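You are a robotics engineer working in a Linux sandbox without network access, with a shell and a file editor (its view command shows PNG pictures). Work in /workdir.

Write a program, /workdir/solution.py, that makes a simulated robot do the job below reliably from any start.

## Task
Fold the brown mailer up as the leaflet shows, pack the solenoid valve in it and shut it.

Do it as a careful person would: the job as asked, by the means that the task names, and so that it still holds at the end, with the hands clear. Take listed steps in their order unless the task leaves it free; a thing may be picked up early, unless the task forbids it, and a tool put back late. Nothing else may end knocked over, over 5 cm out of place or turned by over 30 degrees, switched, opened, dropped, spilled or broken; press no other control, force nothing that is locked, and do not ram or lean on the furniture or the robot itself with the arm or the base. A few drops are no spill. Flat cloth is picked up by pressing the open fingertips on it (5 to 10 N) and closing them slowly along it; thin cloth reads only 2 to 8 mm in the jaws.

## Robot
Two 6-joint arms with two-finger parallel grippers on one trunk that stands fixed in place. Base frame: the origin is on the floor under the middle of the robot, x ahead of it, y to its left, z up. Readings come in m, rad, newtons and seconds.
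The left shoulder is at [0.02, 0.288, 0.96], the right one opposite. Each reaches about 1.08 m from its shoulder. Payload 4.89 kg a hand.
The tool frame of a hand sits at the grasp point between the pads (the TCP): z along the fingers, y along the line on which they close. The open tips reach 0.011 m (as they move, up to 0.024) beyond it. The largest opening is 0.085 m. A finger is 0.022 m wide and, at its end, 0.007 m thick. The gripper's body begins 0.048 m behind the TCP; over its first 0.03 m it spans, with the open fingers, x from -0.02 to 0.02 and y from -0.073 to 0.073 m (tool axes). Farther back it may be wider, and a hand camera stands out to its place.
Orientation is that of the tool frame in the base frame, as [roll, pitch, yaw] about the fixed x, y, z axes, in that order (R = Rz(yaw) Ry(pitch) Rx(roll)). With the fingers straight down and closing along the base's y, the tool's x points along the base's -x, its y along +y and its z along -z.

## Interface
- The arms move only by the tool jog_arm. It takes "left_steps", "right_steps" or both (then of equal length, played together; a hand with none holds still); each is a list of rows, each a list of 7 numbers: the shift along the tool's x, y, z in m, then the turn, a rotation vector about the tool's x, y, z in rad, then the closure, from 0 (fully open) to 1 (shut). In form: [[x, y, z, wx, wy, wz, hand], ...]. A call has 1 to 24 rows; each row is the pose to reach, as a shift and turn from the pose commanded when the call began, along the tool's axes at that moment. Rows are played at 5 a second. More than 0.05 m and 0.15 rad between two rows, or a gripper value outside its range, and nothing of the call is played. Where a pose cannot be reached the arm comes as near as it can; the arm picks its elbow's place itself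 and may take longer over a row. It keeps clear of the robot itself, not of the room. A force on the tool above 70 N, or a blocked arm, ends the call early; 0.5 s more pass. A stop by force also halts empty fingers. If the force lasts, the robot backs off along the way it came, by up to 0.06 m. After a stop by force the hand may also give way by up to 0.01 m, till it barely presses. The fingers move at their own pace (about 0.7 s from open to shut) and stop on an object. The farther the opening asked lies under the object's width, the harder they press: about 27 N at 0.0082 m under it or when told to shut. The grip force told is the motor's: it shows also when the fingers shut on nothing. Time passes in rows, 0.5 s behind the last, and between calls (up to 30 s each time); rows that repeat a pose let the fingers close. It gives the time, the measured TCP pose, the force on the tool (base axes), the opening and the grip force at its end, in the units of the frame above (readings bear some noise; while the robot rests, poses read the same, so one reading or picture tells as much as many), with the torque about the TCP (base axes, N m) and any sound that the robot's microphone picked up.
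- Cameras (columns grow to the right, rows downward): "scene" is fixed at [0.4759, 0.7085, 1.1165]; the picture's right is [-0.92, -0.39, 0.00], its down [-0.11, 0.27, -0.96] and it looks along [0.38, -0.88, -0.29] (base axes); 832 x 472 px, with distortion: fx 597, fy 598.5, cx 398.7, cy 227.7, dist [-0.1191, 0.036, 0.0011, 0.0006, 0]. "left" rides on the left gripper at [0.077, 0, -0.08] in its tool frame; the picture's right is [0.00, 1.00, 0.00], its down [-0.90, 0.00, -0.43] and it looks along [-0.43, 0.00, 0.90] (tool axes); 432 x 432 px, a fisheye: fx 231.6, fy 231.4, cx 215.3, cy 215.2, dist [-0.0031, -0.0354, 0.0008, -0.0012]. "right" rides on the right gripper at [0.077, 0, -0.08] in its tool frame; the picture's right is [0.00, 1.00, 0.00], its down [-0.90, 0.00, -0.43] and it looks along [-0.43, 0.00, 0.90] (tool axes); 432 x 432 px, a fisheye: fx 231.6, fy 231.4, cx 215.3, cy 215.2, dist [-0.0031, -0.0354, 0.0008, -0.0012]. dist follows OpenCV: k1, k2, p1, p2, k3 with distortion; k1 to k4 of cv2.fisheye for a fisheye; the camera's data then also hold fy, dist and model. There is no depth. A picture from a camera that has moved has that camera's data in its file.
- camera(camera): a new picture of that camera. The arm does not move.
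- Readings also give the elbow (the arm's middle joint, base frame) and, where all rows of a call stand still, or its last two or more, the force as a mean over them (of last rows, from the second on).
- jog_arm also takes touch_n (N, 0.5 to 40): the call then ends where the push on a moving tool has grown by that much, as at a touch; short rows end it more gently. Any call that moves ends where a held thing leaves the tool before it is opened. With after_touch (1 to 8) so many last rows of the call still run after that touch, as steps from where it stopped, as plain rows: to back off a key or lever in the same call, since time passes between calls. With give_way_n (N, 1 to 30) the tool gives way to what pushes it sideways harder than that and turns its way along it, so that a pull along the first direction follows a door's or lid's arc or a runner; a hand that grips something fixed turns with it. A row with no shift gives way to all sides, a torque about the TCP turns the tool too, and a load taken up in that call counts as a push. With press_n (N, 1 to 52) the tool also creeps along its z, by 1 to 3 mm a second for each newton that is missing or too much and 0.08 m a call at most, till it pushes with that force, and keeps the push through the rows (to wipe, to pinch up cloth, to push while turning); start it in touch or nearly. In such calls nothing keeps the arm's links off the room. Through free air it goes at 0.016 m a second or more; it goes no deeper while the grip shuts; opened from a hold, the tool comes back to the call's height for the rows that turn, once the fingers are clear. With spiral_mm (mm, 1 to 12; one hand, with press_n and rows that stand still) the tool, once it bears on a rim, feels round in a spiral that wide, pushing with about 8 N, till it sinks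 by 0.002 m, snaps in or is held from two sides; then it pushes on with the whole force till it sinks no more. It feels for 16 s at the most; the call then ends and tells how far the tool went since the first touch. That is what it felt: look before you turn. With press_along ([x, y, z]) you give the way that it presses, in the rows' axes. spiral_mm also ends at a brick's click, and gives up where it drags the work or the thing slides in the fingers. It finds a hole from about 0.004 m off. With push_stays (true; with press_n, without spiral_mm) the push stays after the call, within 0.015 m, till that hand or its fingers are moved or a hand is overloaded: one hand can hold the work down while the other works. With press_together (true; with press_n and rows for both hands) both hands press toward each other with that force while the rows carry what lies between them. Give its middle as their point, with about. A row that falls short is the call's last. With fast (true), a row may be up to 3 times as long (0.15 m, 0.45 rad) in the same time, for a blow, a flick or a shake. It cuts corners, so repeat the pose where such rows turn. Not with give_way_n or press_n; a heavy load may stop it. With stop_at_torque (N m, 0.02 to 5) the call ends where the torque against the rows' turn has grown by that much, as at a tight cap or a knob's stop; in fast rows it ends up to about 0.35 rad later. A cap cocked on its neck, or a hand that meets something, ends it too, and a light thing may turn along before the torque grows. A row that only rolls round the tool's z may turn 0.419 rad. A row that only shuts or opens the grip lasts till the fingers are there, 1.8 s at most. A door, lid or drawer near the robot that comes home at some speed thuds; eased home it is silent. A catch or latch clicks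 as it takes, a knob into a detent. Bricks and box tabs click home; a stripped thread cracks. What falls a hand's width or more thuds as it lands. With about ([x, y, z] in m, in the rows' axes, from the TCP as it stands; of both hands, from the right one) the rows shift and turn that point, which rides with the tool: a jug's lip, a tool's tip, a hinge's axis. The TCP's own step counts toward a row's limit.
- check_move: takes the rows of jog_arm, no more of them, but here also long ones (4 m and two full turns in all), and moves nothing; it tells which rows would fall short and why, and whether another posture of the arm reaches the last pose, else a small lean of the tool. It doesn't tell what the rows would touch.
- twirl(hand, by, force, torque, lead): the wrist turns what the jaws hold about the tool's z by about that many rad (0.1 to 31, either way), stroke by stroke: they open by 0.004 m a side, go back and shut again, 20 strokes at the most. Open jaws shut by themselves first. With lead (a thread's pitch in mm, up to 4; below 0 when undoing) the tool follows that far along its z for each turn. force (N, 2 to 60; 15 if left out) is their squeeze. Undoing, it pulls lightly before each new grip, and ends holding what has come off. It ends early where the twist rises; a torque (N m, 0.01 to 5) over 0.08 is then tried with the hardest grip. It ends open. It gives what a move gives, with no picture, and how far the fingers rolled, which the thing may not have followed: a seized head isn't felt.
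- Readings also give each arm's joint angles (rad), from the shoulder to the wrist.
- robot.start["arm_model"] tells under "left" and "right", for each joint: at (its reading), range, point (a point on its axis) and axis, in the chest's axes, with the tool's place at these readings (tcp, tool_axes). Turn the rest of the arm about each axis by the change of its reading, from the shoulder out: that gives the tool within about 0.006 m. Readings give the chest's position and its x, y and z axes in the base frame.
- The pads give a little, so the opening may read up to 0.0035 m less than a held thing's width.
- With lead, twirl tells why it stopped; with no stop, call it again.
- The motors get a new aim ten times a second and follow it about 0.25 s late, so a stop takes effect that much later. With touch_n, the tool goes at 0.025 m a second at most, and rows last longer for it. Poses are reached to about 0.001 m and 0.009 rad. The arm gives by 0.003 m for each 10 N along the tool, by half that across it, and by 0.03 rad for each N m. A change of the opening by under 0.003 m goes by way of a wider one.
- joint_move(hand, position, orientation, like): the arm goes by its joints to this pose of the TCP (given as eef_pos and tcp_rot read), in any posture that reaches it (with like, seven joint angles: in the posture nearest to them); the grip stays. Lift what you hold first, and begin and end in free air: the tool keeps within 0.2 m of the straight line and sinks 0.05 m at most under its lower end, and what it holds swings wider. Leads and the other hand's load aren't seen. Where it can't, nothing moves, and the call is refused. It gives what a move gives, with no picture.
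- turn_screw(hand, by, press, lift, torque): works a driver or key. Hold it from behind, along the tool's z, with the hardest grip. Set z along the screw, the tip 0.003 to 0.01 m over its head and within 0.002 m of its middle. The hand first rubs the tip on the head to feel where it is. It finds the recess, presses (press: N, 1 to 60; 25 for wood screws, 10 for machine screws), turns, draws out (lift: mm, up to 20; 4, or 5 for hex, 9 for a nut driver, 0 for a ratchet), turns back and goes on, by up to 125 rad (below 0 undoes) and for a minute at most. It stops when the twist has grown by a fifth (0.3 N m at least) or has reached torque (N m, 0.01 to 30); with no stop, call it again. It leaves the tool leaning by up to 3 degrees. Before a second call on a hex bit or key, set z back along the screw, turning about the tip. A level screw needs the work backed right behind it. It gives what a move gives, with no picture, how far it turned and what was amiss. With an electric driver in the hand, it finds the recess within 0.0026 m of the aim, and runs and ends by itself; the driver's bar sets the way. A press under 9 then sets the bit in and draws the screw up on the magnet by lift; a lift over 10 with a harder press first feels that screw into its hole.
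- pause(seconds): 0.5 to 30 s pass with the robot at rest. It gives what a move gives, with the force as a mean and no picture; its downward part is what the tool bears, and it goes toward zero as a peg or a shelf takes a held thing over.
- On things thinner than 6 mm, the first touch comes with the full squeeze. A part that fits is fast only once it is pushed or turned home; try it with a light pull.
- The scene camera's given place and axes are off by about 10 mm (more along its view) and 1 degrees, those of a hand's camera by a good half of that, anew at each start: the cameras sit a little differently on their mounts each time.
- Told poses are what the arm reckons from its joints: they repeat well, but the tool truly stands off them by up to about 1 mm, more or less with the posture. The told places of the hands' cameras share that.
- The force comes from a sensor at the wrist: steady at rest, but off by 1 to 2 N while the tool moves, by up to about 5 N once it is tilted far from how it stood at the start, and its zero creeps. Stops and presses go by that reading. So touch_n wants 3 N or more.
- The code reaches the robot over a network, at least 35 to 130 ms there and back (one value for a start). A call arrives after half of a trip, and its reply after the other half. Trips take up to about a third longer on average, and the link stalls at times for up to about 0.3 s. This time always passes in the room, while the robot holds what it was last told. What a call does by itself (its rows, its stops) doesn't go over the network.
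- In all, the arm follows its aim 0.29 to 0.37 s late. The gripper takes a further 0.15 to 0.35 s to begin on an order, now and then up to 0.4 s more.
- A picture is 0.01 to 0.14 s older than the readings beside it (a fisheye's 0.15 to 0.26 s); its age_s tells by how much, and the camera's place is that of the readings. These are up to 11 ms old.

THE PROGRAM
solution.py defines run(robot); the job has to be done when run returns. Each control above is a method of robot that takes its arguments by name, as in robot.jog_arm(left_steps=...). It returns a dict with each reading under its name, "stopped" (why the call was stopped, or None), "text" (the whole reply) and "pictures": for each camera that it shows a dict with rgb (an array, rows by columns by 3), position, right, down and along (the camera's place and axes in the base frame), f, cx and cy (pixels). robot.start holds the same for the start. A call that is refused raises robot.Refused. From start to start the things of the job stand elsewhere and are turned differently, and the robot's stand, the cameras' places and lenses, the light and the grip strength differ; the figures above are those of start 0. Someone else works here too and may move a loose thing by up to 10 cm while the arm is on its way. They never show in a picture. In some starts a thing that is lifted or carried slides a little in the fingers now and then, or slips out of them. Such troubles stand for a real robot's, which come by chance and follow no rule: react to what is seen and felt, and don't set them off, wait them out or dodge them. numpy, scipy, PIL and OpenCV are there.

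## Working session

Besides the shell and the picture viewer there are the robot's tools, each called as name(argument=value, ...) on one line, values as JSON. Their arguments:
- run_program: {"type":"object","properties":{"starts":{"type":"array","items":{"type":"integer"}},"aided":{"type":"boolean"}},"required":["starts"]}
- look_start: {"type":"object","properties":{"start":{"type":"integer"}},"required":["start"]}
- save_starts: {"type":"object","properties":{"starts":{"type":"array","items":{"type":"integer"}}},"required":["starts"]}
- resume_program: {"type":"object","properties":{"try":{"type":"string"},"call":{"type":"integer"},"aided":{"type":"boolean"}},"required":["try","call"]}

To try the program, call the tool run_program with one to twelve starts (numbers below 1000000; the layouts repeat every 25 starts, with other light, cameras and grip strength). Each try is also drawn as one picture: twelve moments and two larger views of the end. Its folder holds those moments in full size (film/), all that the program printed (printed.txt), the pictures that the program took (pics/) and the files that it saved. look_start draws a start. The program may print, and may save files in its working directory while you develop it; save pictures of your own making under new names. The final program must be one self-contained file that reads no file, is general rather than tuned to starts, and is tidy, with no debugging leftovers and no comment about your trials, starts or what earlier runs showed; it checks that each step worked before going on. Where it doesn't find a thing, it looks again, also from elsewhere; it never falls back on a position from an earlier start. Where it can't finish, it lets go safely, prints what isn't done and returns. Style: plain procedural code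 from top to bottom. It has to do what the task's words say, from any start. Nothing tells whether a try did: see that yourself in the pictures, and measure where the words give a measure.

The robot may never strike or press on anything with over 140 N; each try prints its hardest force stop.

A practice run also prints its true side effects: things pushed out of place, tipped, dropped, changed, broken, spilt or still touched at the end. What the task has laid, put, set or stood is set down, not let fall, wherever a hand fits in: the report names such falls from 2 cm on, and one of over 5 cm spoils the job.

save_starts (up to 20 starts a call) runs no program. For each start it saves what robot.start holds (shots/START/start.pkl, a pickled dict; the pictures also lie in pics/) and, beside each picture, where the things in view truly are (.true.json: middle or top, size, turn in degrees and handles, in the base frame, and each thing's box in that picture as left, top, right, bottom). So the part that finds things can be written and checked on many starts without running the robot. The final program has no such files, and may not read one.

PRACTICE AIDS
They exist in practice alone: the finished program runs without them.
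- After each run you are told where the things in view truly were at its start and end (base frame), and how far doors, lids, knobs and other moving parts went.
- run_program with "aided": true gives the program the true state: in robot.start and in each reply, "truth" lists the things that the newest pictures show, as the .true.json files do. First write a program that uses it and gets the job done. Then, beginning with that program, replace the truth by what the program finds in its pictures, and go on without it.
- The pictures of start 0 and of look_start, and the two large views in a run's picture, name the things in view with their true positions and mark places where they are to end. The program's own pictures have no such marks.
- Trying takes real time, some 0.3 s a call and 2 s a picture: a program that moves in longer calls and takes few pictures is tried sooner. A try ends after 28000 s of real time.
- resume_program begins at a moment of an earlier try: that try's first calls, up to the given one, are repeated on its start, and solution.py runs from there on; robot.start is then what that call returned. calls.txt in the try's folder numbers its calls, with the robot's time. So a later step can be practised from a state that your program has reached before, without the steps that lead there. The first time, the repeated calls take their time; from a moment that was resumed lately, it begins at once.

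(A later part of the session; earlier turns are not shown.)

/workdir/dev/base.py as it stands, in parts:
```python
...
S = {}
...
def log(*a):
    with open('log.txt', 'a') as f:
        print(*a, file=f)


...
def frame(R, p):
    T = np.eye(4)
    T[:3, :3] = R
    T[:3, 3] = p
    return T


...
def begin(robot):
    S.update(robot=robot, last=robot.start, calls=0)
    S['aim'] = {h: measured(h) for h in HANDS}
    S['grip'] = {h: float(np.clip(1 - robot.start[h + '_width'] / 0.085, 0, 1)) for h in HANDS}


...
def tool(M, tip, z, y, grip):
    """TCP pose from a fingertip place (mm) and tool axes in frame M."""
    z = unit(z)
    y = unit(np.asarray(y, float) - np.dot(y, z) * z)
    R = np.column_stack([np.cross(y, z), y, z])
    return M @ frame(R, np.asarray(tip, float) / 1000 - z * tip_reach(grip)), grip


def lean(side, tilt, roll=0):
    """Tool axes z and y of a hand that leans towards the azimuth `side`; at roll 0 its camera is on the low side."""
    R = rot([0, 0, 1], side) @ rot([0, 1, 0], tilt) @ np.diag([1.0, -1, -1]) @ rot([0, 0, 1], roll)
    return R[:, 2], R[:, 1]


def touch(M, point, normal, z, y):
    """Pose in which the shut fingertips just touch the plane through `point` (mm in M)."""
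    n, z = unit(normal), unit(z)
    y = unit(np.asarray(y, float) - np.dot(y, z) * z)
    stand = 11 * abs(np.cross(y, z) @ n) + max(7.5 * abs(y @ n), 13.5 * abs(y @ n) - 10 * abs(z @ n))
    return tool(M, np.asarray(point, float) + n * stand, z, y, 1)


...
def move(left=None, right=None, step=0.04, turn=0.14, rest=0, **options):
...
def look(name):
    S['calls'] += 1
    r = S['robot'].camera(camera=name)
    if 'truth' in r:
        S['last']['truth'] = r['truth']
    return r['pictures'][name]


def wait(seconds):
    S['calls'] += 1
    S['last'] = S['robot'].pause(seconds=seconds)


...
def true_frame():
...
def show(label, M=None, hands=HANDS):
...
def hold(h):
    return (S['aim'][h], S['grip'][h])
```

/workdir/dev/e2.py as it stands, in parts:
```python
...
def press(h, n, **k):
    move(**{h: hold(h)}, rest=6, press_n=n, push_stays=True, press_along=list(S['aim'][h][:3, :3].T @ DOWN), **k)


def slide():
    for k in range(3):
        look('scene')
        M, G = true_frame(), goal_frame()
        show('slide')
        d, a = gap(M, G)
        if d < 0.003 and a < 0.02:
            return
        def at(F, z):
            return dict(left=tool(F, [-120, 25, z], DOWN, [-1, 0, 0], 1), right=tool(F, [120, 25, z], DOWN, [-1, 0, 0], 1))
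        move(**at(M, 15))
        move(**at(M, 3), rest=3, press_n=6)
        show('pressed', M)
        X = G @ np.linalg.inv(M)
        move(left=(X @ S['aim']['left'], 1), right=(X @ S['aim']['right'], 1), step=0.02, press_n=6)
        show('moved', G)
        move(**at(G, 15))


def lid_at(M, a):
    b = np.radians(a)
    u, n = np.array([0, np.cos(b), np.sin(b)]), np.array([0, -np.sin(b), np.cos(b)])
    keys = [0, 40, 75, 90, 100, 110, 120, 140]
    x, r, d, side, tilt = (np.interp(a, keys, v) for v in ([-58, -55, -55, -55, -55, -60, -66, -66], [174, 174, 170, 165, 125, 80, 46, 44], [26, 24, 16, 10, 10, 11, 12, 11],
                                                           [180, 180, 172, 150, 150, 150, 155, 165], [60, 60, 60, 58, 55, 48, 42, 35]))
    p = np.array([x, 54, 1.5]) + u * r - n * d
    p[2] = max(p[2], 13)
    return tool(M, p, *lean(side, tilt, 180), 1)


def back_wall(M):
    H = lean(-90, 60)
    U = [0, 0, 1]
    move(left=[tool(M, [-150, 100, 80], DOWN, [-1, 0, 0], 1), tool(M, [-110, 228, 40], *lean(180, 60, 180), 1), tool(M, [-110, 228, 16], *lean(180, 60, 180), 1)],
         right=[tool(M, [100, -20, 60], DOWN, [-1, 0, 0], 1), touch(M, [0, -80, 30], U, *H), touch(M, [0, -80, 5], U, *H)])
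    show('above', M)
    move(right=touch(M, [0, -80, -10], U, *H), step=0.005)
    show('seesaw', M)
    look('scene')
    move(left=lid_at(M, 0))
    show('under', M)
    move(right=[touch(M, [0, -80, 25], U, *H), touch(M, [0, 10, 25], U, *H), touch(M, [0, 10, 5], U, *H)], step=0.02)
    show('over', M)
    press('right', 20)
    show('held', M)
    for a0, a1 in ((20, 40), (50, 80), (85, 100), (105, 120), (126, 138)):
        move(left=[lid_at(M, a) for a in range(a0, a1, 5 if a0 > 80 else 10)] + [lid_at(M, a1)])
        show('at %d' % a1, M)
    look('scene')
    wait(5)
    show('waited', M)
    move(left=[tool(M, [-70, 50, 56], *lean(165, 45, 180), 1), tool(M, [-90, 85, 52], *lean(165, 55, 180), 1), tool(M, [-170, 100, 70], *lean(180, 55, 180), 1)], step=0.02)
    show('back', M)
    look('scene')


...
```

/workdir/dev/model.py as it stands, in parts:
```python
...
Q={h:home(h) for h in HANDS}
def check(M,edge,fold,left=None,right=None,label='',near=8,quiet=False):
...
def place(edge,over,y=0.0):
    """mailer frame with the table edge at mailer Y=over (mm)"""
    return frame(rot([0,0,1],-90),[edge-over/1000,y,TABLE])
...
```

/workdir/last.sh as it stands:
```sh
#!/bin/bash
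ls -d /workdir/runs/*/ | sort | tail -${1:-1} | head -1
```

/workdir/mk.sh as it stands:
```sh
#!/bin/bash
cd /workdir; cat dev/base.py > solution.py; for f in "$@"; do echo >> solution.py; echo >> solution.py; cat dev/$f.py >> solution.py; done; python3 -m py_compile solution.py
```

```bash
cd /workdir
python3 - <<'E'
s=open('/workdir/dev/e2.py').read()
s=s.replace("[-58, -55, -55, -55, -55, -60, -66, -66]","[-66, -55, -55, -55, -55, -60, -66, -66]").replace("[180, 180, 172, 150","[172, 175, 172, 150").replace("lean(180, 60, 180)","lean(172, 60, 180)").replace("[0, -80, -10]","[0, -80, -13]")
s=s.replace("""    look('scene')
    wait(5)
""","""    n = M[:3, :3] @ np.array([0, -0.707, -0.707])
    move(left=hold('left'), rest=23, press_n=10, press_along=list(S['aim']['left'][:3, :3].T @ n))
""")
s=s[:s.index('def run')]
open('/workdir/dev/e2.py','w').write(s)
E
cat > dev/e3.py <<'E'
UP = np.array([0, 0, 1.0])
SIGN = {'left': -1, 'right': 1}
OTHER = {'left': 'right', 'right': 'left'}


def sided(h, side, tilt, roll=0):
    """lean() written for the right hand, mirrored for the left."""
    return lean(side, tilt, roll) if h == 'right' else lean(180 - side, tilt, -roll)


def holder_at(M, h, z, y=10):
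    return touch(M, [SIGN[h] * 35, y, z], UP, *sided(h, 0, 28, 90))


def front_at(M, a):
    b = np.radians(a)
    u, n = np.array([0, -np.cos(b), np.sin(b)]), np.array([0, np.sin(b), np.cos(b)])
    r, d = np.interp(a, [0, 40, 100, 140], [36, 38, 42, 42]), np.interp(a, [0, 40, 100, 140], [23, 13, 9, 2])
    return tool(M, np.array([-40, -54, 1.5]) + u * r - n * d, *lean(-90, 50), 1)


def front_wall(M):
    move(left=[tool(M, [-190, 20, 90], *lean(180, 30, -90), 1), tool(M, [-120, -130, 50], *lean(-90, 50), 1), tool(M, [-40, -135, -25], *lean(-90, 50), 1)],
         right=[touch(M, [10, -10, 40], UP, *lean(-90, 55)), holder_at(M, 'right', 45, 0), holder_at(M, 'right', 6, 18)])
    press('right', 35)
    look('scene')
    M = true_frame()
    show('held', M)
    move(left=front_at(M, -3))
    for a0, a1 in ((10, 40), (50, 90), (100, 132)):
        move(left=[front_at(M, a) for a in range(a0, a1, 10)] + [front_at(M, a1)])
        show('at %d' % a1, M)
    n = M[:3, :3] @ np.array([0, 0.707, -0.707])
    move(left=hold('left'), rest=23, press_n=10, press_along=list(S['aim']['left'][:3, :3].T @ n))
    show('pressed', M)
    move(left=[front_at(M, a) for a in range(130, 59, -10)] + [tool(M, [-100, -110, 50], *lean(-90, 50), 1)])
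    show('front done', M)


def ear_at(M, h, back, wall, e, clear=0):
    s, t = SIGN[h], 1 if back else -1
    a, b = np.radians([wall, e])
    u, n, x = np.array([0, t * np.cos(a), np.sin(a)]), np.array([0, -t * np.sin(a), np.cos(a)]), np.array([s, 0, 0])
    out = x * np.sin(b) - n * np.cos(b)
    p = np.array([s * 90, t * 54, 1.5]) + u * 18 + (x * np.cos(b) + n * np.sin(b)) * 33 + out * (1.5 + clear)
    if back:
        side, tilt = np.interp(e, [0, 60, 110, 155], [15, 0, -40, -70]), np.interp(e, [0, 60, 110, 155], [45, 42, 30, 22])
    else:
        side, tilt = np.interp(e, [0, 60, 110, 155], [-50, -20, 0, 20]), np.interp(e, [0, 60, 110, 155], [25, 22, 18, 10])
    return touch(M, p, out, *sided(h, side, tilt, 90 + side))


def raised(pose, mm):
    return frame(np.eye(3), [0, 0, mm / 1000]) @ pose[0], pose[1]


def drawn(pose, mm):
    return pose[0] @ frame(np.eye(3), [0, 0, -mm / 1000]), pose[1]


def ears(M, h):
    for back in (1, 0):
        at = lambda e, c=0: ear_at(M, h, back, 82, e, c)
        move(**{h: [tool(M, [SIGN[h] * 200, 0, 90], *sided(h, 0, 30, 90), 1)] * back + [drawn(at(0, 12), 70), at(0, 12)]})
        show('ear ready', M)
        for e0, e1 in ((0, 45), (60, 90), (105, 155)):
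            move(**{h: [at(e) for e in range(e0, e1, 15)] + [at(e1)]})
            show('ear %d' % e1, M, [h])
        wait(4)
        move(**{h: [at(e) for e in range(140, 79, -15)] + [drawn(at(80), 70)]})
        show('ear done', M, [h])


def run(robot):
    begin(robot)
    slide()
    back_wall(true_frame())
    front_wall(true_frame())
    look('scene')
    ears(true_frame(), 'left')
    look('scene')
E
cat > tmp/t1.py <<'E'
exec(open('/workdir/dev/model.py').read()); exec(open('/workdir/dev/e2.py').read()); exec(open('/workdir/dev/e3.py').read())
for edge in (0.68,):
    M=place(edge,-30)
    for a in (0,20,40,70,100,120,138):
        check(M,edge,{'back':82,'front':a},front_at(M,a),holder_at(M,'right',3,18),label=f'front {a}',near=5)
    for back in (1,0):
      for e in (0,30,60,90,120,155):
        f={'back':82,'front':82,'left back ear':e if back else 92,'left front ear':0 if back else e}
        check(M,edge,f,ear_at(M,'left',back,82,e),holder_at(M,'right',3,18),label=f'ear {back} {e}',near=6)
      print(np.round(Q['left'],2),np.round(Q['right'],2))
E
python3 tmp/t1.py
```

```text
front 0 l:pad-~front -5 | r:pad-~base 0 | r:bbox~lid -6 | r:bbox~right wing -7
front 20 l:pad+~front -2 | r:pad-~base 0 | r:bbox~lid -6 | r:bbox~right wing -7
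front 40 l:pad-~front 0 | r:pad-~base 0 | r:bbox~lid -6 | r:bbox~right wing -7
front 70 l:pad-~front -0 | r:pad-~base 0 | r:bbox~lid -6 | r:bbox~right wing -7
front 100 l:pad-~front 2 | r:pad-~base 0 | r:bbox~lid -6 | r:bbox~right wing -7
front 120 l:pad-~front 2 | r:pad-~base 0 | r:bbox~lid -6 | r:bbox~right wing -7
front 138 l:pad-~front -1 | r:pad-~base 0 | r:bbox~lid -6 | r:bbox~right wing -7
ear 1 0 l:pad-~left back ear 0 | r:pad-~base 0 | r:bbox~lid -6 | r:bbox~right wing -7
ear 1 30 l:pad-~left back ear 0 | r:pad-~base 0 | r:bbox~lid -6 | r:bbox~right wing -7
ear 1 60 l:pad-~left back ear 0 | r:pad-~base 0 | r:bbox~lid -6 | r:bbox~right wing -7
ear 1 90 l:back-~left back ear -2 | r:pad-~base 0 | r:bbox~lid -6 | r:bbox~right wing -7
ear 1 120 l:back-~left back ear 0 | r:pad-~base 0 | r:bbox~lid -6 | r:bbox~right wing -7
ear 1 155 l:pad-~left back ear 0 | r:pad-~base 0 | r:bbox~lid -6 | r:bbox~right wing -7 | HANDS 33 (coupler-,coupler+)
[0.3  0.78 1.62 2.79 1.55 0.3 ] [0.18 0.85 1.48 2.42 1.09 0.21]
ear 0 0 l:pad+~left front ear 0 | r:pad-~base 0 | r:bbox~lid -6 | r:bbox~right wing -7
ear 0 30 l:pad-~left front ear 1 | r:pad-~base 0 | r:bbox~lid -6 | r:bbox~right wing -7
ear 0 60 l:back-~left front ear 1 | r:pad-~base 0 | r:bbox~lid -6 | r:bbox~right wing -7
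ear 0 90 l:back-~left front ear -1 | r:pad-~base 0 | r:bbox~lid -6 | r:bbox~right wing -7
ear 0 120 l:back-~left front ear 1 | r:pad-~base 0 | r:bbox~lid -6 | r:bbox~right wing -7
ear 0 155 l:pad-~left front ear 0 | r:pad-~base 0 | r:bbox~lid -6 | r:bbox~right wing -7
[0.26 0.75 1.5  2.23 1.4  0.26] [0.18 0.85 1.48 2.42 1.09 0.21]
```

```bash
cd /workdir; sed -i 's/\*sided(h, 0, 28, 90))/*sided(h, -20, 30, 70))/' dev/e3.py; python3 tmp/t1.py | grep -E 'front 1|155'; ./mk.sh e2 e3
```

```text
front 100 l:pad-~front 2 | r:pad-~base 0
front 120 l:pad-~front 2 | r:pad-~base 0
front 138 l:pad-~front -1 | r:pad-~base 0 | r:spring-~front 5 | HANDS 39 (coupler-,camera)
ear 1 155 l:pad-~left back ear 0 | r:pad-~base 0 | HANDS 32 (coupler-,coupler+)
ear 0 155 l:pad-~left front ear 0 | r:pad-~base 0 | HANDS 37 (coupler-,coupler+)
```

resume_program(try="014_start7", call=15, aided=true)

```text
start 7: the program ran to its end; ended at 94 s after 38 calls; force stops 0; side effects: mailer is still touched; picture: runs/016_start7/film.png
truly, at the start (base frame, m): brown mailer middle [0.755, -0.081, 0.741], turned -88.0 degrees; solenoid valve middle [0.885, -0.391, 0.753], turned -27.0 degrees; brown mailer inside top [0.759, -0.081, 0.743], turned -88.0 degrees; brown mailer left front ear middle [0.67, 0.029, 0.741], turned to -0.0 degrees (shut 90.0, open 0.0); brown mailer left wall top middle [0.748, 0.071, 0.741], turned to 0.0 degrees (shut 90.0, open 0.0); brown mailer left inner wall middle [0.747, 0.101, 0.741], turned to 0.0 degrees (shut 90.0, open 0.0); brown mailer left outer wall middle [0.75, 0.04, 0.741], turned to -0.0 degrees (shut 90.0, open 0.0); brown mailer front wall middle [0.674, -0.084, 0.741], turned to 0.0 degrees (shut 90.0, open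 0.0); brown mailer right front ear middle [0.68, -0.198, 0.741], turned to -0.0 degrees (shut 90.0, open 0.0); brown mailer right inner wall middle [0.763, -0.263, 0.741], turned to 0.0 degrees (shut 90.0, open 0.0); brown mailer right wall top middle [0.761, -0.232, 0.741], turned to 0.0 degrees (shut 90.0, open 0.0); brown mailer left back ear middle [0.83, 0.036, 0.741], turned to 0.0 degrees (shut 90.0, open 0.0); brown mailer right outer wall middle [0.76, -0.202, 0.741], turned to -0.0 degrees (shut 90.0, open 0.0); brown mailer back wall middle [0.836, -0.077, 0.741], turned to -0.0 degrees (shut 90.0, open 0.0); brown mailer left lid wing middle [0.913, 0.028, 0.741], turned to 0.0 degrees (shut 90.0, open 0.0)
truly, at the end (base frame, m): brown mailer middle [0.648, -0.003, 0.741], turned -90.0 degrees; solenoid valve middle [0.885, -0.391, 0.753], turned -27.0 degrees; brown mailer inside top [0.652, -0.003, 0.743], turned -90.0 degrees; brown mailer back wall middle [0.711, -0.003, 0.768], turned to 71.0 degrees (shut 90.0, open 0.0); brown mailer right outer wall middle [0.647, -0.124, 0.741], turned to 0.1 degrees (shut 90.0, open 0.0); brown mailer right back ear middle [0.71, -0.117, 0.766], turned to -0.9 degrees (shut 90.0, open 0.0); brown mailer left front ear middle [0.609, 0.089, 0.773], turned to 85.9 degrees (shut 90.0, open 0.0); brown mailer front wall middle [0.585, -0.003, 0.767], turned to 72.5 degrees (shut 90.0, open 0.0); brown mailer right front ear middle [0.585, -0.116, 0.766], turned to -0.3 degrees (shut 90.0, open 0.0); brown mailer right wall top middle [0.647, -0.155, 0.742], turned to 0.8 degrees (shut 90.0, open 0.0); brown mailer left wall top middle [0.648, 0.149, 0.742], turned to 1.0 degrees (shut 90.0, open 0.0); brown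 mailer left outer wall middle [0.648, 0.118, 0.741], turned to 0.0 degrees (shut 90.0, open 0.0); brown mailer lid middle [0.736, -0.004, 0.843], turned to 0.6 degrees (shut 90.0, open 0.0); brown mailer left back ear middle [0.688, 0.088, 0.774], turned to 85.7 degrees (shut 90.0, open 0.0); brown mailer left inner wall middle [0.648, 0.179, 0.742], turned to -0.0 degrees (shut 90.0, open 0.0); brown mailer right lid wing middle [0.736, -0.106, 0.844], turned to 0.1 degrees (shut 90.0, open 0.0)
truly, parts that move: brown mailer left front ear turns from 90 (shut) to 0 (open) degrees: -0 at the start, -0.3 to 148.7 on the way, 85.9 at the end; brown mailer left wall top turns from 90 (shut) to 0 (open) degrees: 0 at the start, 0 to 1.1 on the way, 1 at the end; brown mailer left inner wall turns from 90 (shut) to 0 (open) degrees: 0 at the start, 0 to 0 on the way, -0 at the end; brown mailer left outer wall turns from 90 (shut) to 0 (open) degrees: -0 at the start, -0 to -0 on the way, 0 at the end; brown mailer front wall turns from 90 (shut) to 0 (open) degrees: 0 at the start, -0.6 to 134.3 on the way, 72.5 at the end; brown mailer right front ear turns from 90 (shut) to 0 (open) degrees: -0 at the start, -0.3 to 0.1 on the way, -0.3 at the end; brown mailer right inner wall turns from 90 (shut) to 0 (open) degrees: 0 at the start, 0 to 0 on the way, -0 at the end; brown mailer right wall top turns from 90 (shut) to 0 (open) degrees: 0 at the start, 0 to 0.9 on the way, 0.8 at the end
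```

```bash
cd $(/workdir/last.sh); pwd; sed 's/ Lt=1//; s/ Rt=1//; s/ w0.0//g' log.txt | cut -c1-220; ls pics | grep png | tr '\n' ' '
```

```text
/workdir/runs/016_start7
[1 17s] slide: box [0.652, -0.001, 0.742] y-90 t0
[2 21s] above: box [0.652, -0.001, 0.742] y-90 t0 | l tip [-108.5, 228.0, 16.9] F [0.5, 0.6, -0.6] | r tip [0.5, -78.9, 15.6] F [4.3, -0.5, -0.1]
[3 22s] seesaw: box [0.65, -0.001, 0.746] y-90 t13 | l tip [-108.6, 228.0, 16.5] F [1.1, 1.1, -1.1] | r tip [0.1, -79.1, -2.5] F [4.4, -0.5, 0.1]
[5 23s] under: box [0.65, -0.001, 0.746] y-90 t13 B=-1 | l tip [-65.1, 227.5, 13.1] F [0.4, 0.6, -1.3] | r tip [-0.1, -79.2, -2.3] F [4.0, -1.3, 0.2]
[6 26s] over: box [0.651, -0.001, 0.744] y-90 t6 B=1 | l tip [-65.1, 227.7, 13.3] F [0.5, 1.0, -2.4] | r tip [0.2, 11.5, 15.7] F [3.3, -0.6, 1.9]
[7 28s] held: box [0.651, -0.002, 0.741] y-90 t0 B=7 lid=5 | l tip [-65.1, 227.3, 13.6] F [0.6, 0.5, -2.7] | r tip [0.4, 11.6, 12.1] F [4.0, 1.1, 15.1]
[8 29s] at 40: box [0.651, -0.002, 0.741] y-90 t0 B=32 lid=12 tuck=1 | l tip [-54.4, 201.6, 95.2] F [-0.6, 2.7, -2.5] | r tip [0.4, 11.6, 12.2] F [4.5, 2.2, 19.0]
[9 31s] at 80: box [0.651, -0.002, 0.741] y-90 t0 B=72 lid=10 tuck=2 | l tip [-54.8, 96.9, 165.8] F [1.3, 1.6, -1.7] | r tip [0.4, 11.6, 12.2] F [4.7, 2.2, 19.3]
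[10 32s] at 100: box [0.651, -0.002, 0.741] y-90 t0 B=94 lid=7 tuck=1 | l tip [-54.7, 41.7, 127.7] F [0.4, 1.8, -0.5] | r tip [0.3, 11.5, 12.2] F [3.8, 2.0, 19.1]
[11 34s] at 120: box [0.651, -0.002, 0.741] y-90 t0 B=112 lid=2 | l tip [-65.9, 40.8, 49.0] F [1.5, 1.8, 1.2] | r tip [0.3, 11.5, 12.2] F [4.4, 2.1, 19.5]
[12 35s] at 138: box [0.651, -0.002, 0.741] y-90 t0 B=129 lid=2 tuck=1 | l tip [-66.2, 28.4, 40.9] F [0.0, 2.9, 1.7] | r tip [0.4, 11.4, 12.2] F [4.5, 0.9, 19.5]
[13 40s] waited: box [0.65, -0.002, 0.741] y-90 t0 B=138 lid=-6 tuck=1 LBe=-7 RBe=-7 | l tip [-66.4, 21.9, 35.2] F [0.6, 5.3, 5.9] | r tip [0.3, 11.1, 12.2] F [5.0, -0.1, 19.1]
[14 43s] back: box [0.65, -0.002, 0.741] y-90 t0 B=77 lid=1 LBe=-1 RBe=-1 Lw=2 | l tip [-170.0, 97.8, 66.5] F [1.3, 0.8, -1.1] | r tip [0.2, 11.0, 12.1] F [5.7, -1.5, 20.2]
[18 51s] held: box [0.646, -0.003, 0.741] y-90 t0 B=75 LBe=-1 RBe=-1 Lw=1 | l tip [-40.8, -134.1, -27.5] F [0.1, 0.8, 1.5] | r tip [33.9, 21.5, 4.4] F [3.2, -6.8, 29.7]
[20 54s] at 40: box [0.647, -0.003, 0.741] y-90 t0 F=36 B=75 LBe=-1 RBe=-1 | l tip [-39.8, -94.4, 13.3] F [1.0, -1.3, -1.9] | r tip [33.9, 21.8, 4.5] F [1.6, -4.1, 34.0]
[21 56s] at 90: box [0.647, -0.003, 0.741] y-90 t0 F=86 B=75 LBe=-1 RBe=-1 | l tip [-40.0, -65.3, 40.7] F [-0.9, -2.8, -0.2] | r tip [33.8, 22.0, 4.5] F [1.8, -3.8, 34.6]
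[22 58s] at 132: box [0.647, -0.003, 0.741] y-90 t0 F=127 B=75 LBe=-1 RBe=-1 | l tip [-40.0, -30.6, 34.5] F [1.2, -1.6, 2.7] | r tip [33.8, 22.1, 4.5] F [1.1, -3.0, 33.7]
[23 63s] pressed: box [0.647, -0.003, 0.741] y-90 t0 F=134 B=75 LBe=-1 RBe=-1 | l tip [-40.0, -26.3, 30.8] F [-0.3, -1.7, 5.4] | r tip [33.9, 22.3, 4.4] F [1.2, -2.9, 33.8]
[24 66s] front done: box [0.647, -0.003, 0.741] y-90 t0 F=76 B=75 RBe=-1 | l tip [-99.4, -109.1, 46.3] F [0.2, 1.5, 0.8] | r tip [33.9, 22.4, 4.4] F [2.2, -2.2, 34.0]
[26 69s] ear ready: box [0.647, -0.003, 0.741] y-90 t0 F=76 B=75 LBe=-1 RBe=-1 Lw=1 | l tip [-122.4, 81.6, 11.2] F [0.4, 1.1, -0.9] | r tip [33.9, 21.6, 4.3] F [2.2, -3.2, 34.3]
[27 71s] ear 45: box [0.647, -0.003, 0.741] y-90 t0 F=76 B=79 LBe=42 RBe=-1 Lw=1 | l tip [-122.7, 43.7, 17.3] F [-0.3, 1.2, -1.8]
[28 72s] ear 90: box [0.647, -0.003, 0.741] y-90 t0 F=76 B=79 LBe=88 RBe=-1 Lw=1 | l tip [-98.3, 25.0, 20.0] F [-1.1, 1.5, -0.1]
[29 74s] ear 155: box [0.647, -0.003, 0.741] y-90 t0 F=76 B=71 LBe=148 RBe=-1 Lw=1 | l tip [-65.2, 32.0, 19.2] F [-0.8, 0.1, 1.4]
[31 81s] ear done: box [0.648, -0.003, 0.741] y-90 t0 F=76 B=71 LBe=86 RBe=-1 Lw=1 | l tip [-145.8, 15.0, 75.3] F [0.2, 1.7, -0.8]
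[32 83s] ear ready: box [0.648, -0.003, 0.741] y-90 t0 F=76 B=71 LBe=86 RBe=-1 | l tip [-122.6, -80.2, 12.8] F [0.1, 0.7, 0.9] | r tip [33.9, 21.9, 4.3] F [2.9, -2.1, 36.2]
[33 84s] ear 45: box [0.648, -0.003, 0.741] y-90 t0 F=79 B=71 LFe=40 LBe=86 RBe=-1 | l tip [-124.5, -43.9, 16.7] F [-0.1, -0.2, -1.1]
[34 86s] ear 90: box [0.648, -0.003, 0.741] y-90 t0 F=81 B=71 LFe=87 LBe=86 RBe=-1 | l tip [-101.1, -23.3, 20.1] F [-0.7, 0.5, 0.0]
[35 87s] ear 155: box [0.648, -0.003, 0.741] y-90 t0 F=74 B=71 LFe=149 LBe=86 RBe=-1 | l tip [-65.8, -29.2, 18.9] F [-0.8, 1.0, 0.8]
[37 94s] ear done: box [0.648, -0.003, 0.741] y-90 t0 F=72 B=71 LFe=86 LBe=86 RBe=-1 | l tip [-131.6, -30.3, 85.2] F [0.2, 0.1, -0.5]
020_scene.png 024_scene.png 038_scene.png 042_scene.png 051_scene.png 068_scene.png 
```

```bash
cd /workdir
sed -i '/^def run/,$d' dev/e3.py
cat > dev/e4.py <<'E'
def side_lift_at(M, h, a):
    s, b = SIGN[h], np.radians(a)
    u, n = np.array([s * np.cos(b), 0, np.sin(b)]), np.array([-s * np.sin(b), 0, np.cos(b)])
    d = np.interp(a, [0, 45, 90], [23, 22, 16])
    y = np.interp(a, [0, 20, 60], [-44, -44, -35])
    return tool(M, np.array([s * 93.2, y, 1.5]) + u * 45 - n * d, *sided(h, np.interp(a, [0, 90], [-90, -70]), 55), 1)


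def side_up(M, h):
    s = SIGN[h]
    move(**{h: [tool(M, [s * 138, -90, 40], *lean(-90, 55), 1), tool(M, [s * 138, -80, -28], *lean(-90, 55), 1), tool(M, [s * 138, -44, -28], *lean(-90, 55), 1)]})
    show('below', M, [h])
    for a0, a1 in ((0, 40), (50, 90)):
        move(**{h: [side_lift_at(M, h, a) for a in range(a0, a1, 10)] + [side_lift_at(M, h, a1)]})
        show('side %d' % a1, M, [h])
    wait(4)
    move(**{h: [side_lift_at(M, h, a) for a in (80, 70, 60, 50, 40)] + [drawn(side_lift_at(M, h, 40), 60)]})
    show('side up', M, [h])


def jaws(M, h, xi, z, tilt, w):
    """Inner fingertip's pad edge at distance xi from the middle and height z."""
    s = SIGN[h]
    Z, Y = sided(h, 0, tilt, 90)
    out = np.array([s * np.cos(np.radians(tilt)), 0, -np.sin(np.radians(tilt))])
    return tool(M, np.array([s * xi, 0, z]) + out * w / 2, Z, Y, 1 - w / 85.4)


ROLL = [(190, 62, 60, 48), (163, 70, 60, 48), (148, 84, 55, 48), (128, 94, 50, 48), (107, 96, 45, 48), (90, 94, 40, 48), (74, 88, 35, 48), (60, 78, 30, 48), (50, 64, 25, 48), (48, 50, 15, 48), (49, 36, 5, 48), (52, 22, 0, 48)]


def roll(M, h):
    move(**{h: [tool(M, [SIGN[h] * 220, -40, 80], *sided(h, -20, 55, 70), 1), jaws(M, h, *ROLL[0])]})
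    for k in ROLL[1:]:
        move(**{h: jaws(M, h, *k)}, step=0.01)
        show('roll %s' % (k,), M, [h])
    look('scene')
    for xi, w in ((62, 36), (72, 25), (80, 16), (90, 0)):
        move(**{h: jaws(M, h, xi, 20, 0, w)}, step=0.004, rest=2)
        show('squeeze %d' % w, M, [h])
    look('scene')
    wait(3)
    move(**{h: [jaws(M, h, 70, 20, 0, 40)] * 3 + [jaws(M, h, 70, 90, 10, 40)]})
    show('let go', M, [h])
    look('scene')


def run(robot):
    begin(robot)
    look('scene')
    M = true_frame()
    side_up(M, 'left')
    roll(M, 'left')
E
cat > tmp/t1.py <<'E'
exec(open('/workdir/dev/model.py').read())
for n in (2,3,4): exec(open(f'/workdir/dev/e{n}.py').read())
for edge in (0.68,):
    M=place(edge,-30)
    f0={'back':72,'front':72,'left back ear':90,'left front ear':90}
    H=holder_at(M,'right',3,18)
    for a in (0,20,45,70,90):
        check(M,edge,{**f0,'left outer':a},side_lift_at(M,'left',a),H,label=f'lift {a}',near=6)
    for k,(a,b,c) in zip(ROLL,[(50,0,0),(50,0,0),(62,0,0),(76,0,0),(90,0,0),(90,10,8),(90,25,15),(90,40,25),(90,55,35),(90,65,45),(90,75,55),(90,80,60)]):
        check(M,edge,{**f0,'left outer':a,'left top':b,'left inner':c},jaws(M,'left',*k),H,label=f'roll {k}',near=9)
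    check(M,edge,{**f0,'left outer':90,'left top':90,'left inner':90},jaws(M,'left',85,20,0,10),H,label=f'end',near=9)
E
python3 tmp/t1.py | sed 's/| r:pad-~base 0//'; tail -1 runs/016_start7/calls.txt
```

```text
lift 0 l:pad+~left outer -0 | l:pad+~left top 3 
lift 20 l:pad-~left outer -1 | l:pad+~left top 3 | l:pad+~left inner 5 
lift 45 l:back-~left outer -1 | l:pad-~left top 1 | l:pad-~left inner 3 
lift 70 l:back-~left outer 2 | l:back-~left top 2 | l:back-~left inner 3 
lift 90 l:back-~left front ear 5 | l:back-~left outer 2 | l:back-~left top 2 | l:back-~left inner 5 
roll (190, 62, 60, 48) r:pad-~base 0
roll (163, 70, 60, 48) l:back-~left inner -2 
roll (148, 84, 55, 48) l:back-~left inner -1 
roll (128, 94, 50, 48) l:back-~left inner 3 
roll (107, 96, 45, 48) l:back-~left inner 7 
roll (90, 94, 40, 48) l:pad-~left inner 2 
roll (74, 88, 35, 48) l:pad-~left inner 0 
roll (60, 78, 30, 48) l:pad+~left outer 7 | l:pad+~left top 7 | l:pad-~left inner 1 
roll (50, 64, 25, 48) l:pad+~left front ear 4 | l:pad+~left back ear 4 | l:pad+~left outer -1 | l:pad+~left top 4 | l:pad-~left inner 2 
roll (48, 50, 15, 48) l:pad+~left front ear 3 | l:pad+~left back ear 3 | l:pad+~left outer -0 | l:pad+~left top 5 | l:pad-~left inner 3 
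roll (49, 36, 5, 48) l:pad+~left front ear 5 | l:pad+~left back ear 5 | l:pad+~left outer 2 | l:pad+~left top 4 | l:pad-~left inner 6  | HANDS 36 (coupler-,coupler+)
roll (52, 22, 0, 48) l:pad+~left front ear 8 | l:pad+~left back ear 8 | l:pad+~left outer 5 | l:pad+~left top 5 | l:pad-~left inner 2  | HANDS 27 (coupler-,coupler+)
end l:pad+~left front ear 3 | l:pad+~left back ear 3 | l:pad+~left outer 0 | l:pad-~left top -0 | l:pad-~left inner -0 
53 94.1 s camera
```

```bash
cd /workdir; ./mk.sh e2 e3 e4; cat > lg.sh <<'E'
#!/bin/bash
cd $(/workdir/last.sh); pwd; sed 's/ Lt=1 / /; s/ Rt=1 / /; s/ w0.0//g; s/ 0.741\]/]/; s/ t0 / /' log.txt | cut -c1-${1:-230}; ls pics | grep png | tr '\n' ' '
E
chmod +x lg.sh
```

```text
(no output)
```

resume_program(try="016_start7", call=53, aided=true)

```text
start 7: the program ran to its end; ended at 135 s after 27 calls; force stops 0; side effects: mailer is still touched; picture: runs/017_start7/film.png
truly, at the start (base frame, m): brown mailer middle [0.755, -0.081, 0.741], turned -88.0 degrees; solenoid valve middle [0.885, -0.391, 0.753], turned -27.0 degrees; brown mailer inside top [0.759, -0.081, 0.743], turned -88.0 degrees; brown mailer left front ear middle [0.67, 0.029, 0.741], turned to -0.0 degrees (shut 90.0, open 0.0); brown mailer left wall top middle [0.748, 0.071, 0.741], turned to 0.0 degrees (shut 90.0, open 0.0); brown mailer left inner wall middle [0.747, 0.101, 0.741], turned to 0.0 degrees (shut 90.0, open 0.0); brown mailer left outer wall middle [0.75, 0.04, 0.741], turned to -0.0 degrees (shut 90.0, open 0.0); brown mailer front wall middle [0.674, -0.084, 0.741], turned to 0.0 degrees (shut 90.0, open 0.0); brown mailer right front ear middle [0.68, -0.198, 0.741], turned to -0.0 degrees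 (shut 90.0, open 0.0); brown mailer right inner wall middle [0.763, -0.263, 0.741], turned to 0.0 degrees (shut 90.0, open 0.0); brown mailer right wall top middle [0.761, -0.232, 0.741], turned to 0.0 degrees (shut 90.0, open 0.0); brown mailer left back ear middle [0.83, 0.036, 0.741], turned to 0.0 degrees (shut 90.0, open 0.0); brown mailer right outer wall middle [0.76, -0.202, 0.741], turned to -0.0 degrees (shut 90.0, open 0.0); brown mailer back wall middle [0.836, -0.077, 0.741], turned to -0.0 degrees (shut 90.0, open 0.0); brown mailer left lid wing middle [0.913, 0.028, 0.741], turned to 0.0 degrees (shut 90.0, open 0.0)
truly, at the end (base frame, m): brown mailer middle [0.648, -0.002, 0.741], turned -90.0 degrees; solenoid valve middle [0.885, -0.391, 0.753], turned -27.0 degrees; brown mailer inside top [0.652, -0.002, 0.743], turned -90.0 degrees; brown mailer left inner wall middle [0.649, 0.1, 0.808], turned to 65.4 degrees (shut 90.0, open 0.0); brown mailer back wall middle [0.711, -0.003, 0.768], turned to 71.2 degrees (shut 90.0, open 0.0); brown mailer left wall top middle [0.649, 0.123, 0.79], turned to 26.9 degrees (shut 90.0, open 0.0); brown mailer right outer wall middle [0.647, -0.123, 0.741], turned to 0.1 degrees (shut 90.0, open 0.0); brown mailer right back ear middle [0.71, -0.116, 0.766], turned to -0.8 degrees (shut 90.0, open 0.0); brown mailer left front ear middle [0.609, 0.09, 0.774], turned to 85.9 degrees (shut 90.0, open 0.0); brown mailer left back ear middle [0.689, 0.089, 0.774], turned to 85.7 degrees (shut 90.0, open 0.0); brown mailer left outer wall middle [0.649, 0.107, 0.764], turned to 55.6 degrees (shut 90.0, open 0.0); brown mailer left lid wing middle [0.737, 0.099, 0.844], turned to 1.3 degrees (shut 90.0, open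 0.0); brown mailer front wall middle [0.585, -0.002, 0.767], turned to 70.8 degrees (shut 90.0, open 0.0); brown mailer right front ear middle [0.585, -0.115, 0.766], turned to -0.2 degrees (shut 90.0, open 0.0); brown mailer right wall top middle [0.647, -0.154, 0.742], turned to 0.8 degrees (shut 90.0, open 0.0); brown mailer lid middle [0.737, -0.003, 0.843], turned to 0.4 degrees (shut 90.0, open 0.0)
truly, parts that move: brown mailer left front ear turns from 90 (shut) to 0 (open) degrees: -0 at the start, -0.3 to 148.7 on the way, 85.9 at the end; brown mailer left wall top turns from 90 (shut) to 0 (open) degrees: 0 at the start, 0 to 55.8 on the way, 26.9 at the end; brown mailer left inner wall turns from 90 (shut) to 0 (open) degrees: 0 at the start, 0 to 111 on the way, 65.4 at the end; brown mailer left outer wall turns from 90 (shut) to 0 (open) degrees: -0 at the start, -0 to 98.4 on the way, 55.6 at the end; brown mailer front wall turns from 90 (shut) to 0 (open) degrees: 0 at the start, -0.6 to 134.3 on the way, 70.8 at the end; brown mailer right front ear turns from 90 (shut) to 0 (open) degrees: -0 at the start, -0.3 to 0.1 on the way, -0.2 at the end; brown mailer right inner wall turns from 90 (shut) to 0 (open) degrees: 0 at the start, 0 to 0 on the way, -0 at the end; brown mailer right wall top turns from 90 (shut) to 0 (open) degrees: 0 at the start, 0 to 0.9 on the way, 0.8 at the end
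```

```bash
/workdir/lg.sh
```

```text
/workdir/runs/017_start7
[2 97s] below: box [0.648, -0.003,] y-90 F=72 B=71 LFe=86 LBe=86 RBe=-1 | l tip [-137.6, -44.2, -28.5] F [0.5, 0.6, 1.3]
[3 99s] side 40: box [0.648, -0.003,] y-90 F=72 B=71 LFe=86 LBe=86 RBe=-1 Lo=39 | l tip [-141.9, -40.2, 12.9] F [-0.5, -1.5, -0.8]
[4 100s] side 90: box [0.648, -0.003,] y-90 F=72 B=71 LFe=88 LBe=88 RBe=-1 Lo=85 | l tip [-109.6, -35.3, 46.6] F [-1.0, 1.6, 0.1]
[6 107s] side up: box [0.648, -0.003,] y-90 F=72 B=71 LFe=86 LBe=86 RBe=-1 Lo=46 | l tip [-148.9, -88.1, 47.8] F [-0.1, 1.7, 0.9]
[8 111s] roll (163, 70, 60, 48): box [0.648, -0.003,] y-90 F=72 B=71 LFe=86 LBe=86 RBe=-1 Lo=50 | l tip [-175.1, -0.2, 49.3] F [0.2, 1.2, -0.8] w47.6
[9 112s] roll (148, 84, 55, 48): box [0.648, -0.003,] y-90 F=72 B=71 LFe=86 LBe=86 RBe=-1 Lo=60 Lt=2 Li=1 | l tip [-161.2, 0.2, 64.2] F [0.4, 1.5, -1.7] w47.6
[10 114s] roll (128, 94, 50, 48): box [0.648, -0.003,] y-90 F=72 B=71 LFe=86 LBe=86 RBe=-1 Lo=71 Lt=3 Li=2 Lw=1 | l tip [-143.0, 0.2, 75.6] F [-0.1, 1.3, -1.5] w47.6
[11 115s] roll (107, 96, 45, 48): box [0.648, -0.003,] y-90 F=72 B=71 LFe=86 LBe=86 RBe=-1 Lo=82 Lt=4 Li=3 Lw=1 | l tip [-123.5, 0.2, 79.3] F [-0.8, 1.0, -0.6] w47.6
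[12 116s] roll (90, 94, 40, 48): box [0.648, -0.003,] y-90 F=72 B=71 LFe=91 LBe=91 RBe=-1 Lo=91 Lt=6 Li=5 Lw=1 | l tip [-108.0, 0.2, 78.6] F [-0.7, 0.7, -0.6] w47.6
[13 117s] roll (74, 88, 35, 48): box [0.648, -0.003,] y-90 F=72 B=71 LFe=109 LBe=108 RBe=-1 Lo=96 Lt=12 Li=10 Lw=1 | l tip [-93.5, -0.0, 74.9] F [-1.7, 2.3, 0.6] w47.6
[14 118s] roll (60, 78, 30, 48): box [0.648, -0.003,] y-90 F=71 B=70 LFe=110 LBe=109 RBe=-1 Lo=97 Lt=34 Li=13 Lw=1 | l tip [-80.8, -0.0, 66.2] F [-2.1, 1.4, 0.9] w47.6
[15 119s] roll (50, 64, 25, 48): box [0.648, -0.003,] y-90 F=70 B=70 LFe=117 LBe=117 RBe=-1 Lo=98 Lt=54 Li=16 Lw=1 | l tip [-72.0, 0.2, 55.1] F [-1.7, -0.9, 2.9] w48.1
[16 120s] roll (48, 50, 15, 48): box [0.648, -0.003,] y-90 F=71 B=70 LFe=117 LBe=117 RBe=-1 Lo=98 Lt=56 Li=38 Lw=1 | l tip [-71.4, 0.2, 46.4] F [-1.4, 0.9, 4.4] w48.1
[17 122s] roll (49, 36, 5, 48): box [0.648, -0.003,] y-90 F=70 B=70 LFe=116 LBe=116 RBe=-1 Lo=98 Lt=46 Li=64 Lw=1 | l tip [-70.6, 0.6, 39.4] F [1.0, -4.0, 12.6] w48.7
[18 124s] roll (52, 22, 0, 48): box [0.648, -0.003,] y-90 F=69 B=70 LFe=90 LBe=90 RBe=-1 Lo=89 Lt=31 Li=106 Lw=1 | l tip [-73.5, 0.4, 26.1] F [2.9, -0.4, 6.6] w50.8
[20 126s] squeeze 36: box [0.648, -0.003,] y-90 F=70 B=70 LFe=89 LBe=89 RBe=-1 Lo=89 Lt=32 Li=108 Lw=1 | l tip [-75.8, 0.6, 28.7] F [7.5, -1.9, 16.1] w41.5
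[21 127s] squeeze 25: box [0.648, -0.003,] y-90 F=70 B=70 LFe=89 LBe=89 RBe=-1 Lo=89 Lt=32 Li=108 Lw=1 | l tip [-80.4, 0.7, 32.1] F [4.3, -4.1, 25.4] w29.6
[22 128s] squeeze 16: box [0.648, -0.003,] y-90 F=70 B=70 LFe=89 LBe=89 RBe=-1 Lo=89 Lt=32 Li=110 Lw=1 | l tip [-80.6, 0.7, 31.7] F [14.1, -3.6, 23.0] w29.3
[23 130s] squeeze 0: box [0.648, -0.003,] y-90 F=70 B=70 LFe=89 LBe=89 RBe=-1 Lo=89 Lt=31 Li=110 Lw=1 | l tip [-80.8, 0.8, 31.6] F [18.8, -2.2, 22.5] w29.3
[26 135s] let go: box [0.648, -0.002,] y-90 F=71 B=71 LFe=86 LBe=86 RBe=-1 Lo=56 Lt=27 Li=65 Lw=1 | l tip [-89.6, 0.2, 86.5] F [0.1, 0.1, -0.4] w39.7
070_scene.png 071_scene.png 093_scene.png 098_scene.png 101_scene.png 
```

```bash
cd $(/workdir/last.sh); python3 -c "
from PIL import Image
ims=[Image.open('pics/%s_scene.png'%n).crop((400,200,680,440)).resize((700,600),Image.LANCZOS) for n in ('098','101')]
o=Image.new('RGB',(1400,600)); [o.paste(im,(700*i,0)) for i,im in enumerate(ims)]; o.save('/workdir/tmp/a.png')"
```

```text
(no output)
```

View /workdir/tmp/a.png

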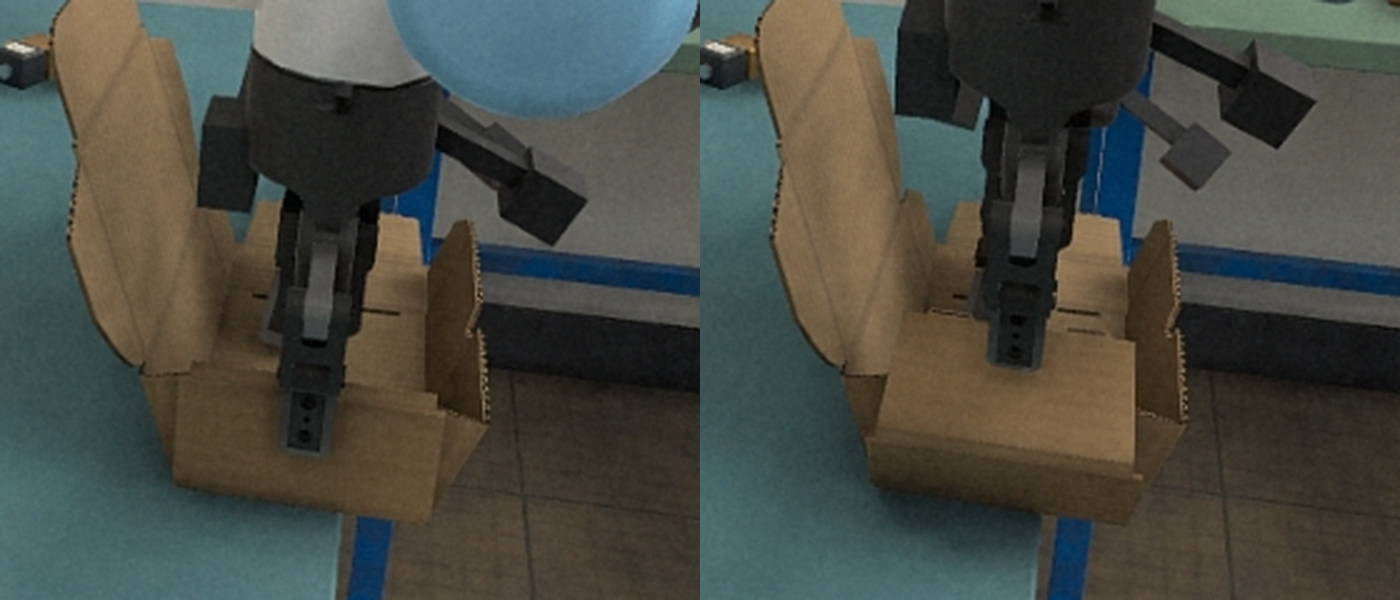

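```bash
cd /workdir
python3 - <<'E'
s=open('/workdir/dev/e2.py').read()
s=s.replace("""    n = M[:3, :3] @ np.array([0, -0.707, -0.707])
    move(left=hold('left'), rest=23, press_n=10, press_along=list(S['aim']['left'][:3, :3].T @ n))
""","""    n = M[:3, :3] @ np.array([0, -0.5, -0.866])
    move(left=lid_at(M, 146))
    for k in range(2):
        move(left=hold('left'), rest=14, press_n=20, push_stays=True, press_along=list(S['aim']['left'][:3, :3].T @ n))
        show('pressed', M)
""").replace("press('right', 20)","press('right', 25)")
open('/workdir/dev/e2.py','w').write(s)
s=open('/workdir/dev/e3.py').read()
s=s.replace("""    n = M[:3, :3] @ np.array([0, 0.707, -0.707])
    move(left=hold('left'), rest=23, press_n=10, press_along=list(S['aim']['left'][:3, :3].T @ n))
    show('pressed', M)
""","""    n = M[:3, :3] @ np.array([0, 0.5, -0.866])
    move(left=front_at(M, 144))
    for k in range(2):
        move(left=hold('left'), rest=14, press_n=20, push_stays=True, press_along=list(S['aim']['left'][:3, :3].T @ n))
        show('pressed', M)
""").replace("ear_at(M, h, back, 82, e, c)","ear_at(M, h, back, 85, e, c)").replace("(105, 155)","(105, 162)").replace("        show('ear ready', M)\n","").replace("            show('ear %d' % e1, M, [h])\n","")
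open('/workdir/dev/e3.py','w').write(s)
s=open('/workdir/dev/e4.py').read()
s=s[:s.index('def run')]+'''def run(robot):
    begin(robot)
    look('scene')
    back_wall(true_frame())
    front_wall(true_frame())
    look('scene')
    ears(true_frame(), 'left')
    look('scene')
    M = true_frame()
    side_up(M, 'left')
    roll(M, 'left')
'''
s=s.replace("        show('roll %s' % (k,), M, [h])","        if k[0] < 70:\n            show('roll %s' % (k,), M, [h])")
open('/workdir/dev/e4.py','w').write(s)
E
./mk.sh e2 e3 e4
```

```text
(no output)
```

resume_program(try="014_start7", call=15, aided=true)

```text
start 7: the program ran to its end; ended at 143 s after 68 calls; force stops 0; side effects: mailer is still touched; mailer left inner is still touched; picture: runs/018_start7/film.png
truly, at the start (base frame, m): brown mailer middle [0.755, -0.081, 0.741], turned -88.0 degrees; solenoid valve middle [0.885, -0.391, 0.753], turned -27.0 degrees; brown mailer inside top [0.759, -0.081, 0.743], turned -88.0 degrees; brown mailer left front ear middle [0.67, 0.029, 0.741], turned to -0.0 degrees (shut 90.0, open 0.0); brown mailer left wall top middle [0.748, 0.071, 0.741], turned to 0.0 degrees (shut 90.0, open 0.0); brown mailer left inner wall middle [0.747, 0.101, 0.741], turned to 0.0 degrees (shut 90.0, open 0.0); brown mailer left outer wall middle [0.75, 0.04, 0.741], turned to -0.0 degrees (shut 90.0, open 0.0); brown mailer front wall middle [0.674, -0.084, 0.741], turned to 0.0 degrees (shut 90.0, open 0.0); brown mailer right front ear middle [0.68, -0.198, 0.741], turned to -0.0 degrees (shut 90.0, open 0.0); brown mailer right inner wall middle [0.763, -0.263, 0.741], turned to 0.0 degrees (shut 90.0, open 0.0); brown mailer right wall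 top middle [0.761, -0.232, 0.741], turned to 0.0 degrees (shut 90.0, open 0.0); brown mailer left back ear middle [0.83, 0.036, 0.741], turned to 0.0 degrees (shut 90.0, open 0.0); brown mailer right outer wall middle [0.76, -0.202, 0.741], turned to -0.0 degrees (shut 90.0, open 0.0); brown mailer back wall middle [0.836, -0.077, 0.741], turned to -0.0 degrees (shut 90.0, open 0.0); brown mailer left lid wing middle [0.913, 0.028, 0.741], turned to 0.0 degrees (shut 90.0, open 0.0)
truly, at the end (base frame, m): brown mailer middle [0.649, -0.004, 0.741], turned -91.0 degrees; solenoid valve middle [0.885, -0.391, 0.753], turned -27.0 degrees; brown mailer inside top [0.653, -0.004, 0.743], turned -91.0 degrees; brown mailer left inner wall middle [0.651, 0.097, 0.8], turned to 68.0 degrees (shut 90.0, open 0.0); brown mailer left wall top middle [0.651, 0.123, 0.789], turned to 42.0 degrees (shut 90.0, open 0.0); brown mailer left back ear middle [0.688, 0.087, 0.772], turned to 87.8 degrees (shut 90.0, open 0.0); brown mailer left outer wall middle [0.651, 0.106, 0.763], turned to 52.6 degrees (shut 90.0, open 0.0); brown mailer back wall middle [0.71, -0.005, 0.768], turned to 76.5 degrees (shut 90.0, open 0.0); brown mailer left front ear middle [0.614, 0.087, 0.772], turned to 88.6 degrees (shut 90.0, open 0.0); brown mailer right outer wall middle [0.648, -0.125, 0.742], turned to 1.0 degrees (shut 90.0, open 0.0); brown mailer left lid wing middle [0.732, 0.097, 0.846], turned to 1.3 degrees (shut 90.0, open 0.0); brown mailer right back ear middle [0.712, -0.118, 0.766], turned to -10.2 degrees (shut 90.0, open 0.0); brown mailer front wall middle [0.589, -0.003, 0.768], turned to 77.3 degrees (shut 90.0, open 0.0); brown mailer right front ear middle [0.588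, -0.116, 0.767], turned to -0.4 degrees (shut 90.0, open 0.0); brown mailer right wall top middle [0.647, -0.156, 0.743], turned to 0.8 degrees (shut 90.0, open 0.0); brown mailer lid middle [0.73, -0.005, 0.845], turned to -2.3 degrees (shut 90.0, open 0.0)
truly, parts that move: brown mailer left front ear turns from 90 (shut) to 0 (open) degrees: -0 at the start, -13.7 to 155.8 on the way, 88.6 at the end; brown mailer left wall top turns from 90 (shut) to 0 (open) degrees: 0 at the start, -3.2 to 68.9 on the way, 42 at the end; brown mailer left inner wall turns from 90 (shut) to 0 (open) degrees: 0 at the start, 0 to 82 on the way, 68 at the end; brown mailer left outer wall turns from 90 (shut) to 0 (open) degrees: -0 at the start, -0 to 94.2 on the way, 52.6 at the end; brown mailer front wall turns from 90 (shut) to 0 (open) degrees: 0 at the start, -0.5 to 141.3 on the way, 77.3 at the end; brown mailer right front ear turns from 90 (shut) to 0 (open) degrees: -0 at the start, -13.7 to 0.1 on the way, -0.4 at the end; brown mailer right inner wall turns from 90 (shut) to 0 (open) degrees: 0 at the start, 0 to 0 on the way, -0 at the end; brown mailer right wall top turns from 90 (shut) to 0 (open) degrees: 0 at the start, 0 to 0.9 on the way, 0.8 at the end
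```

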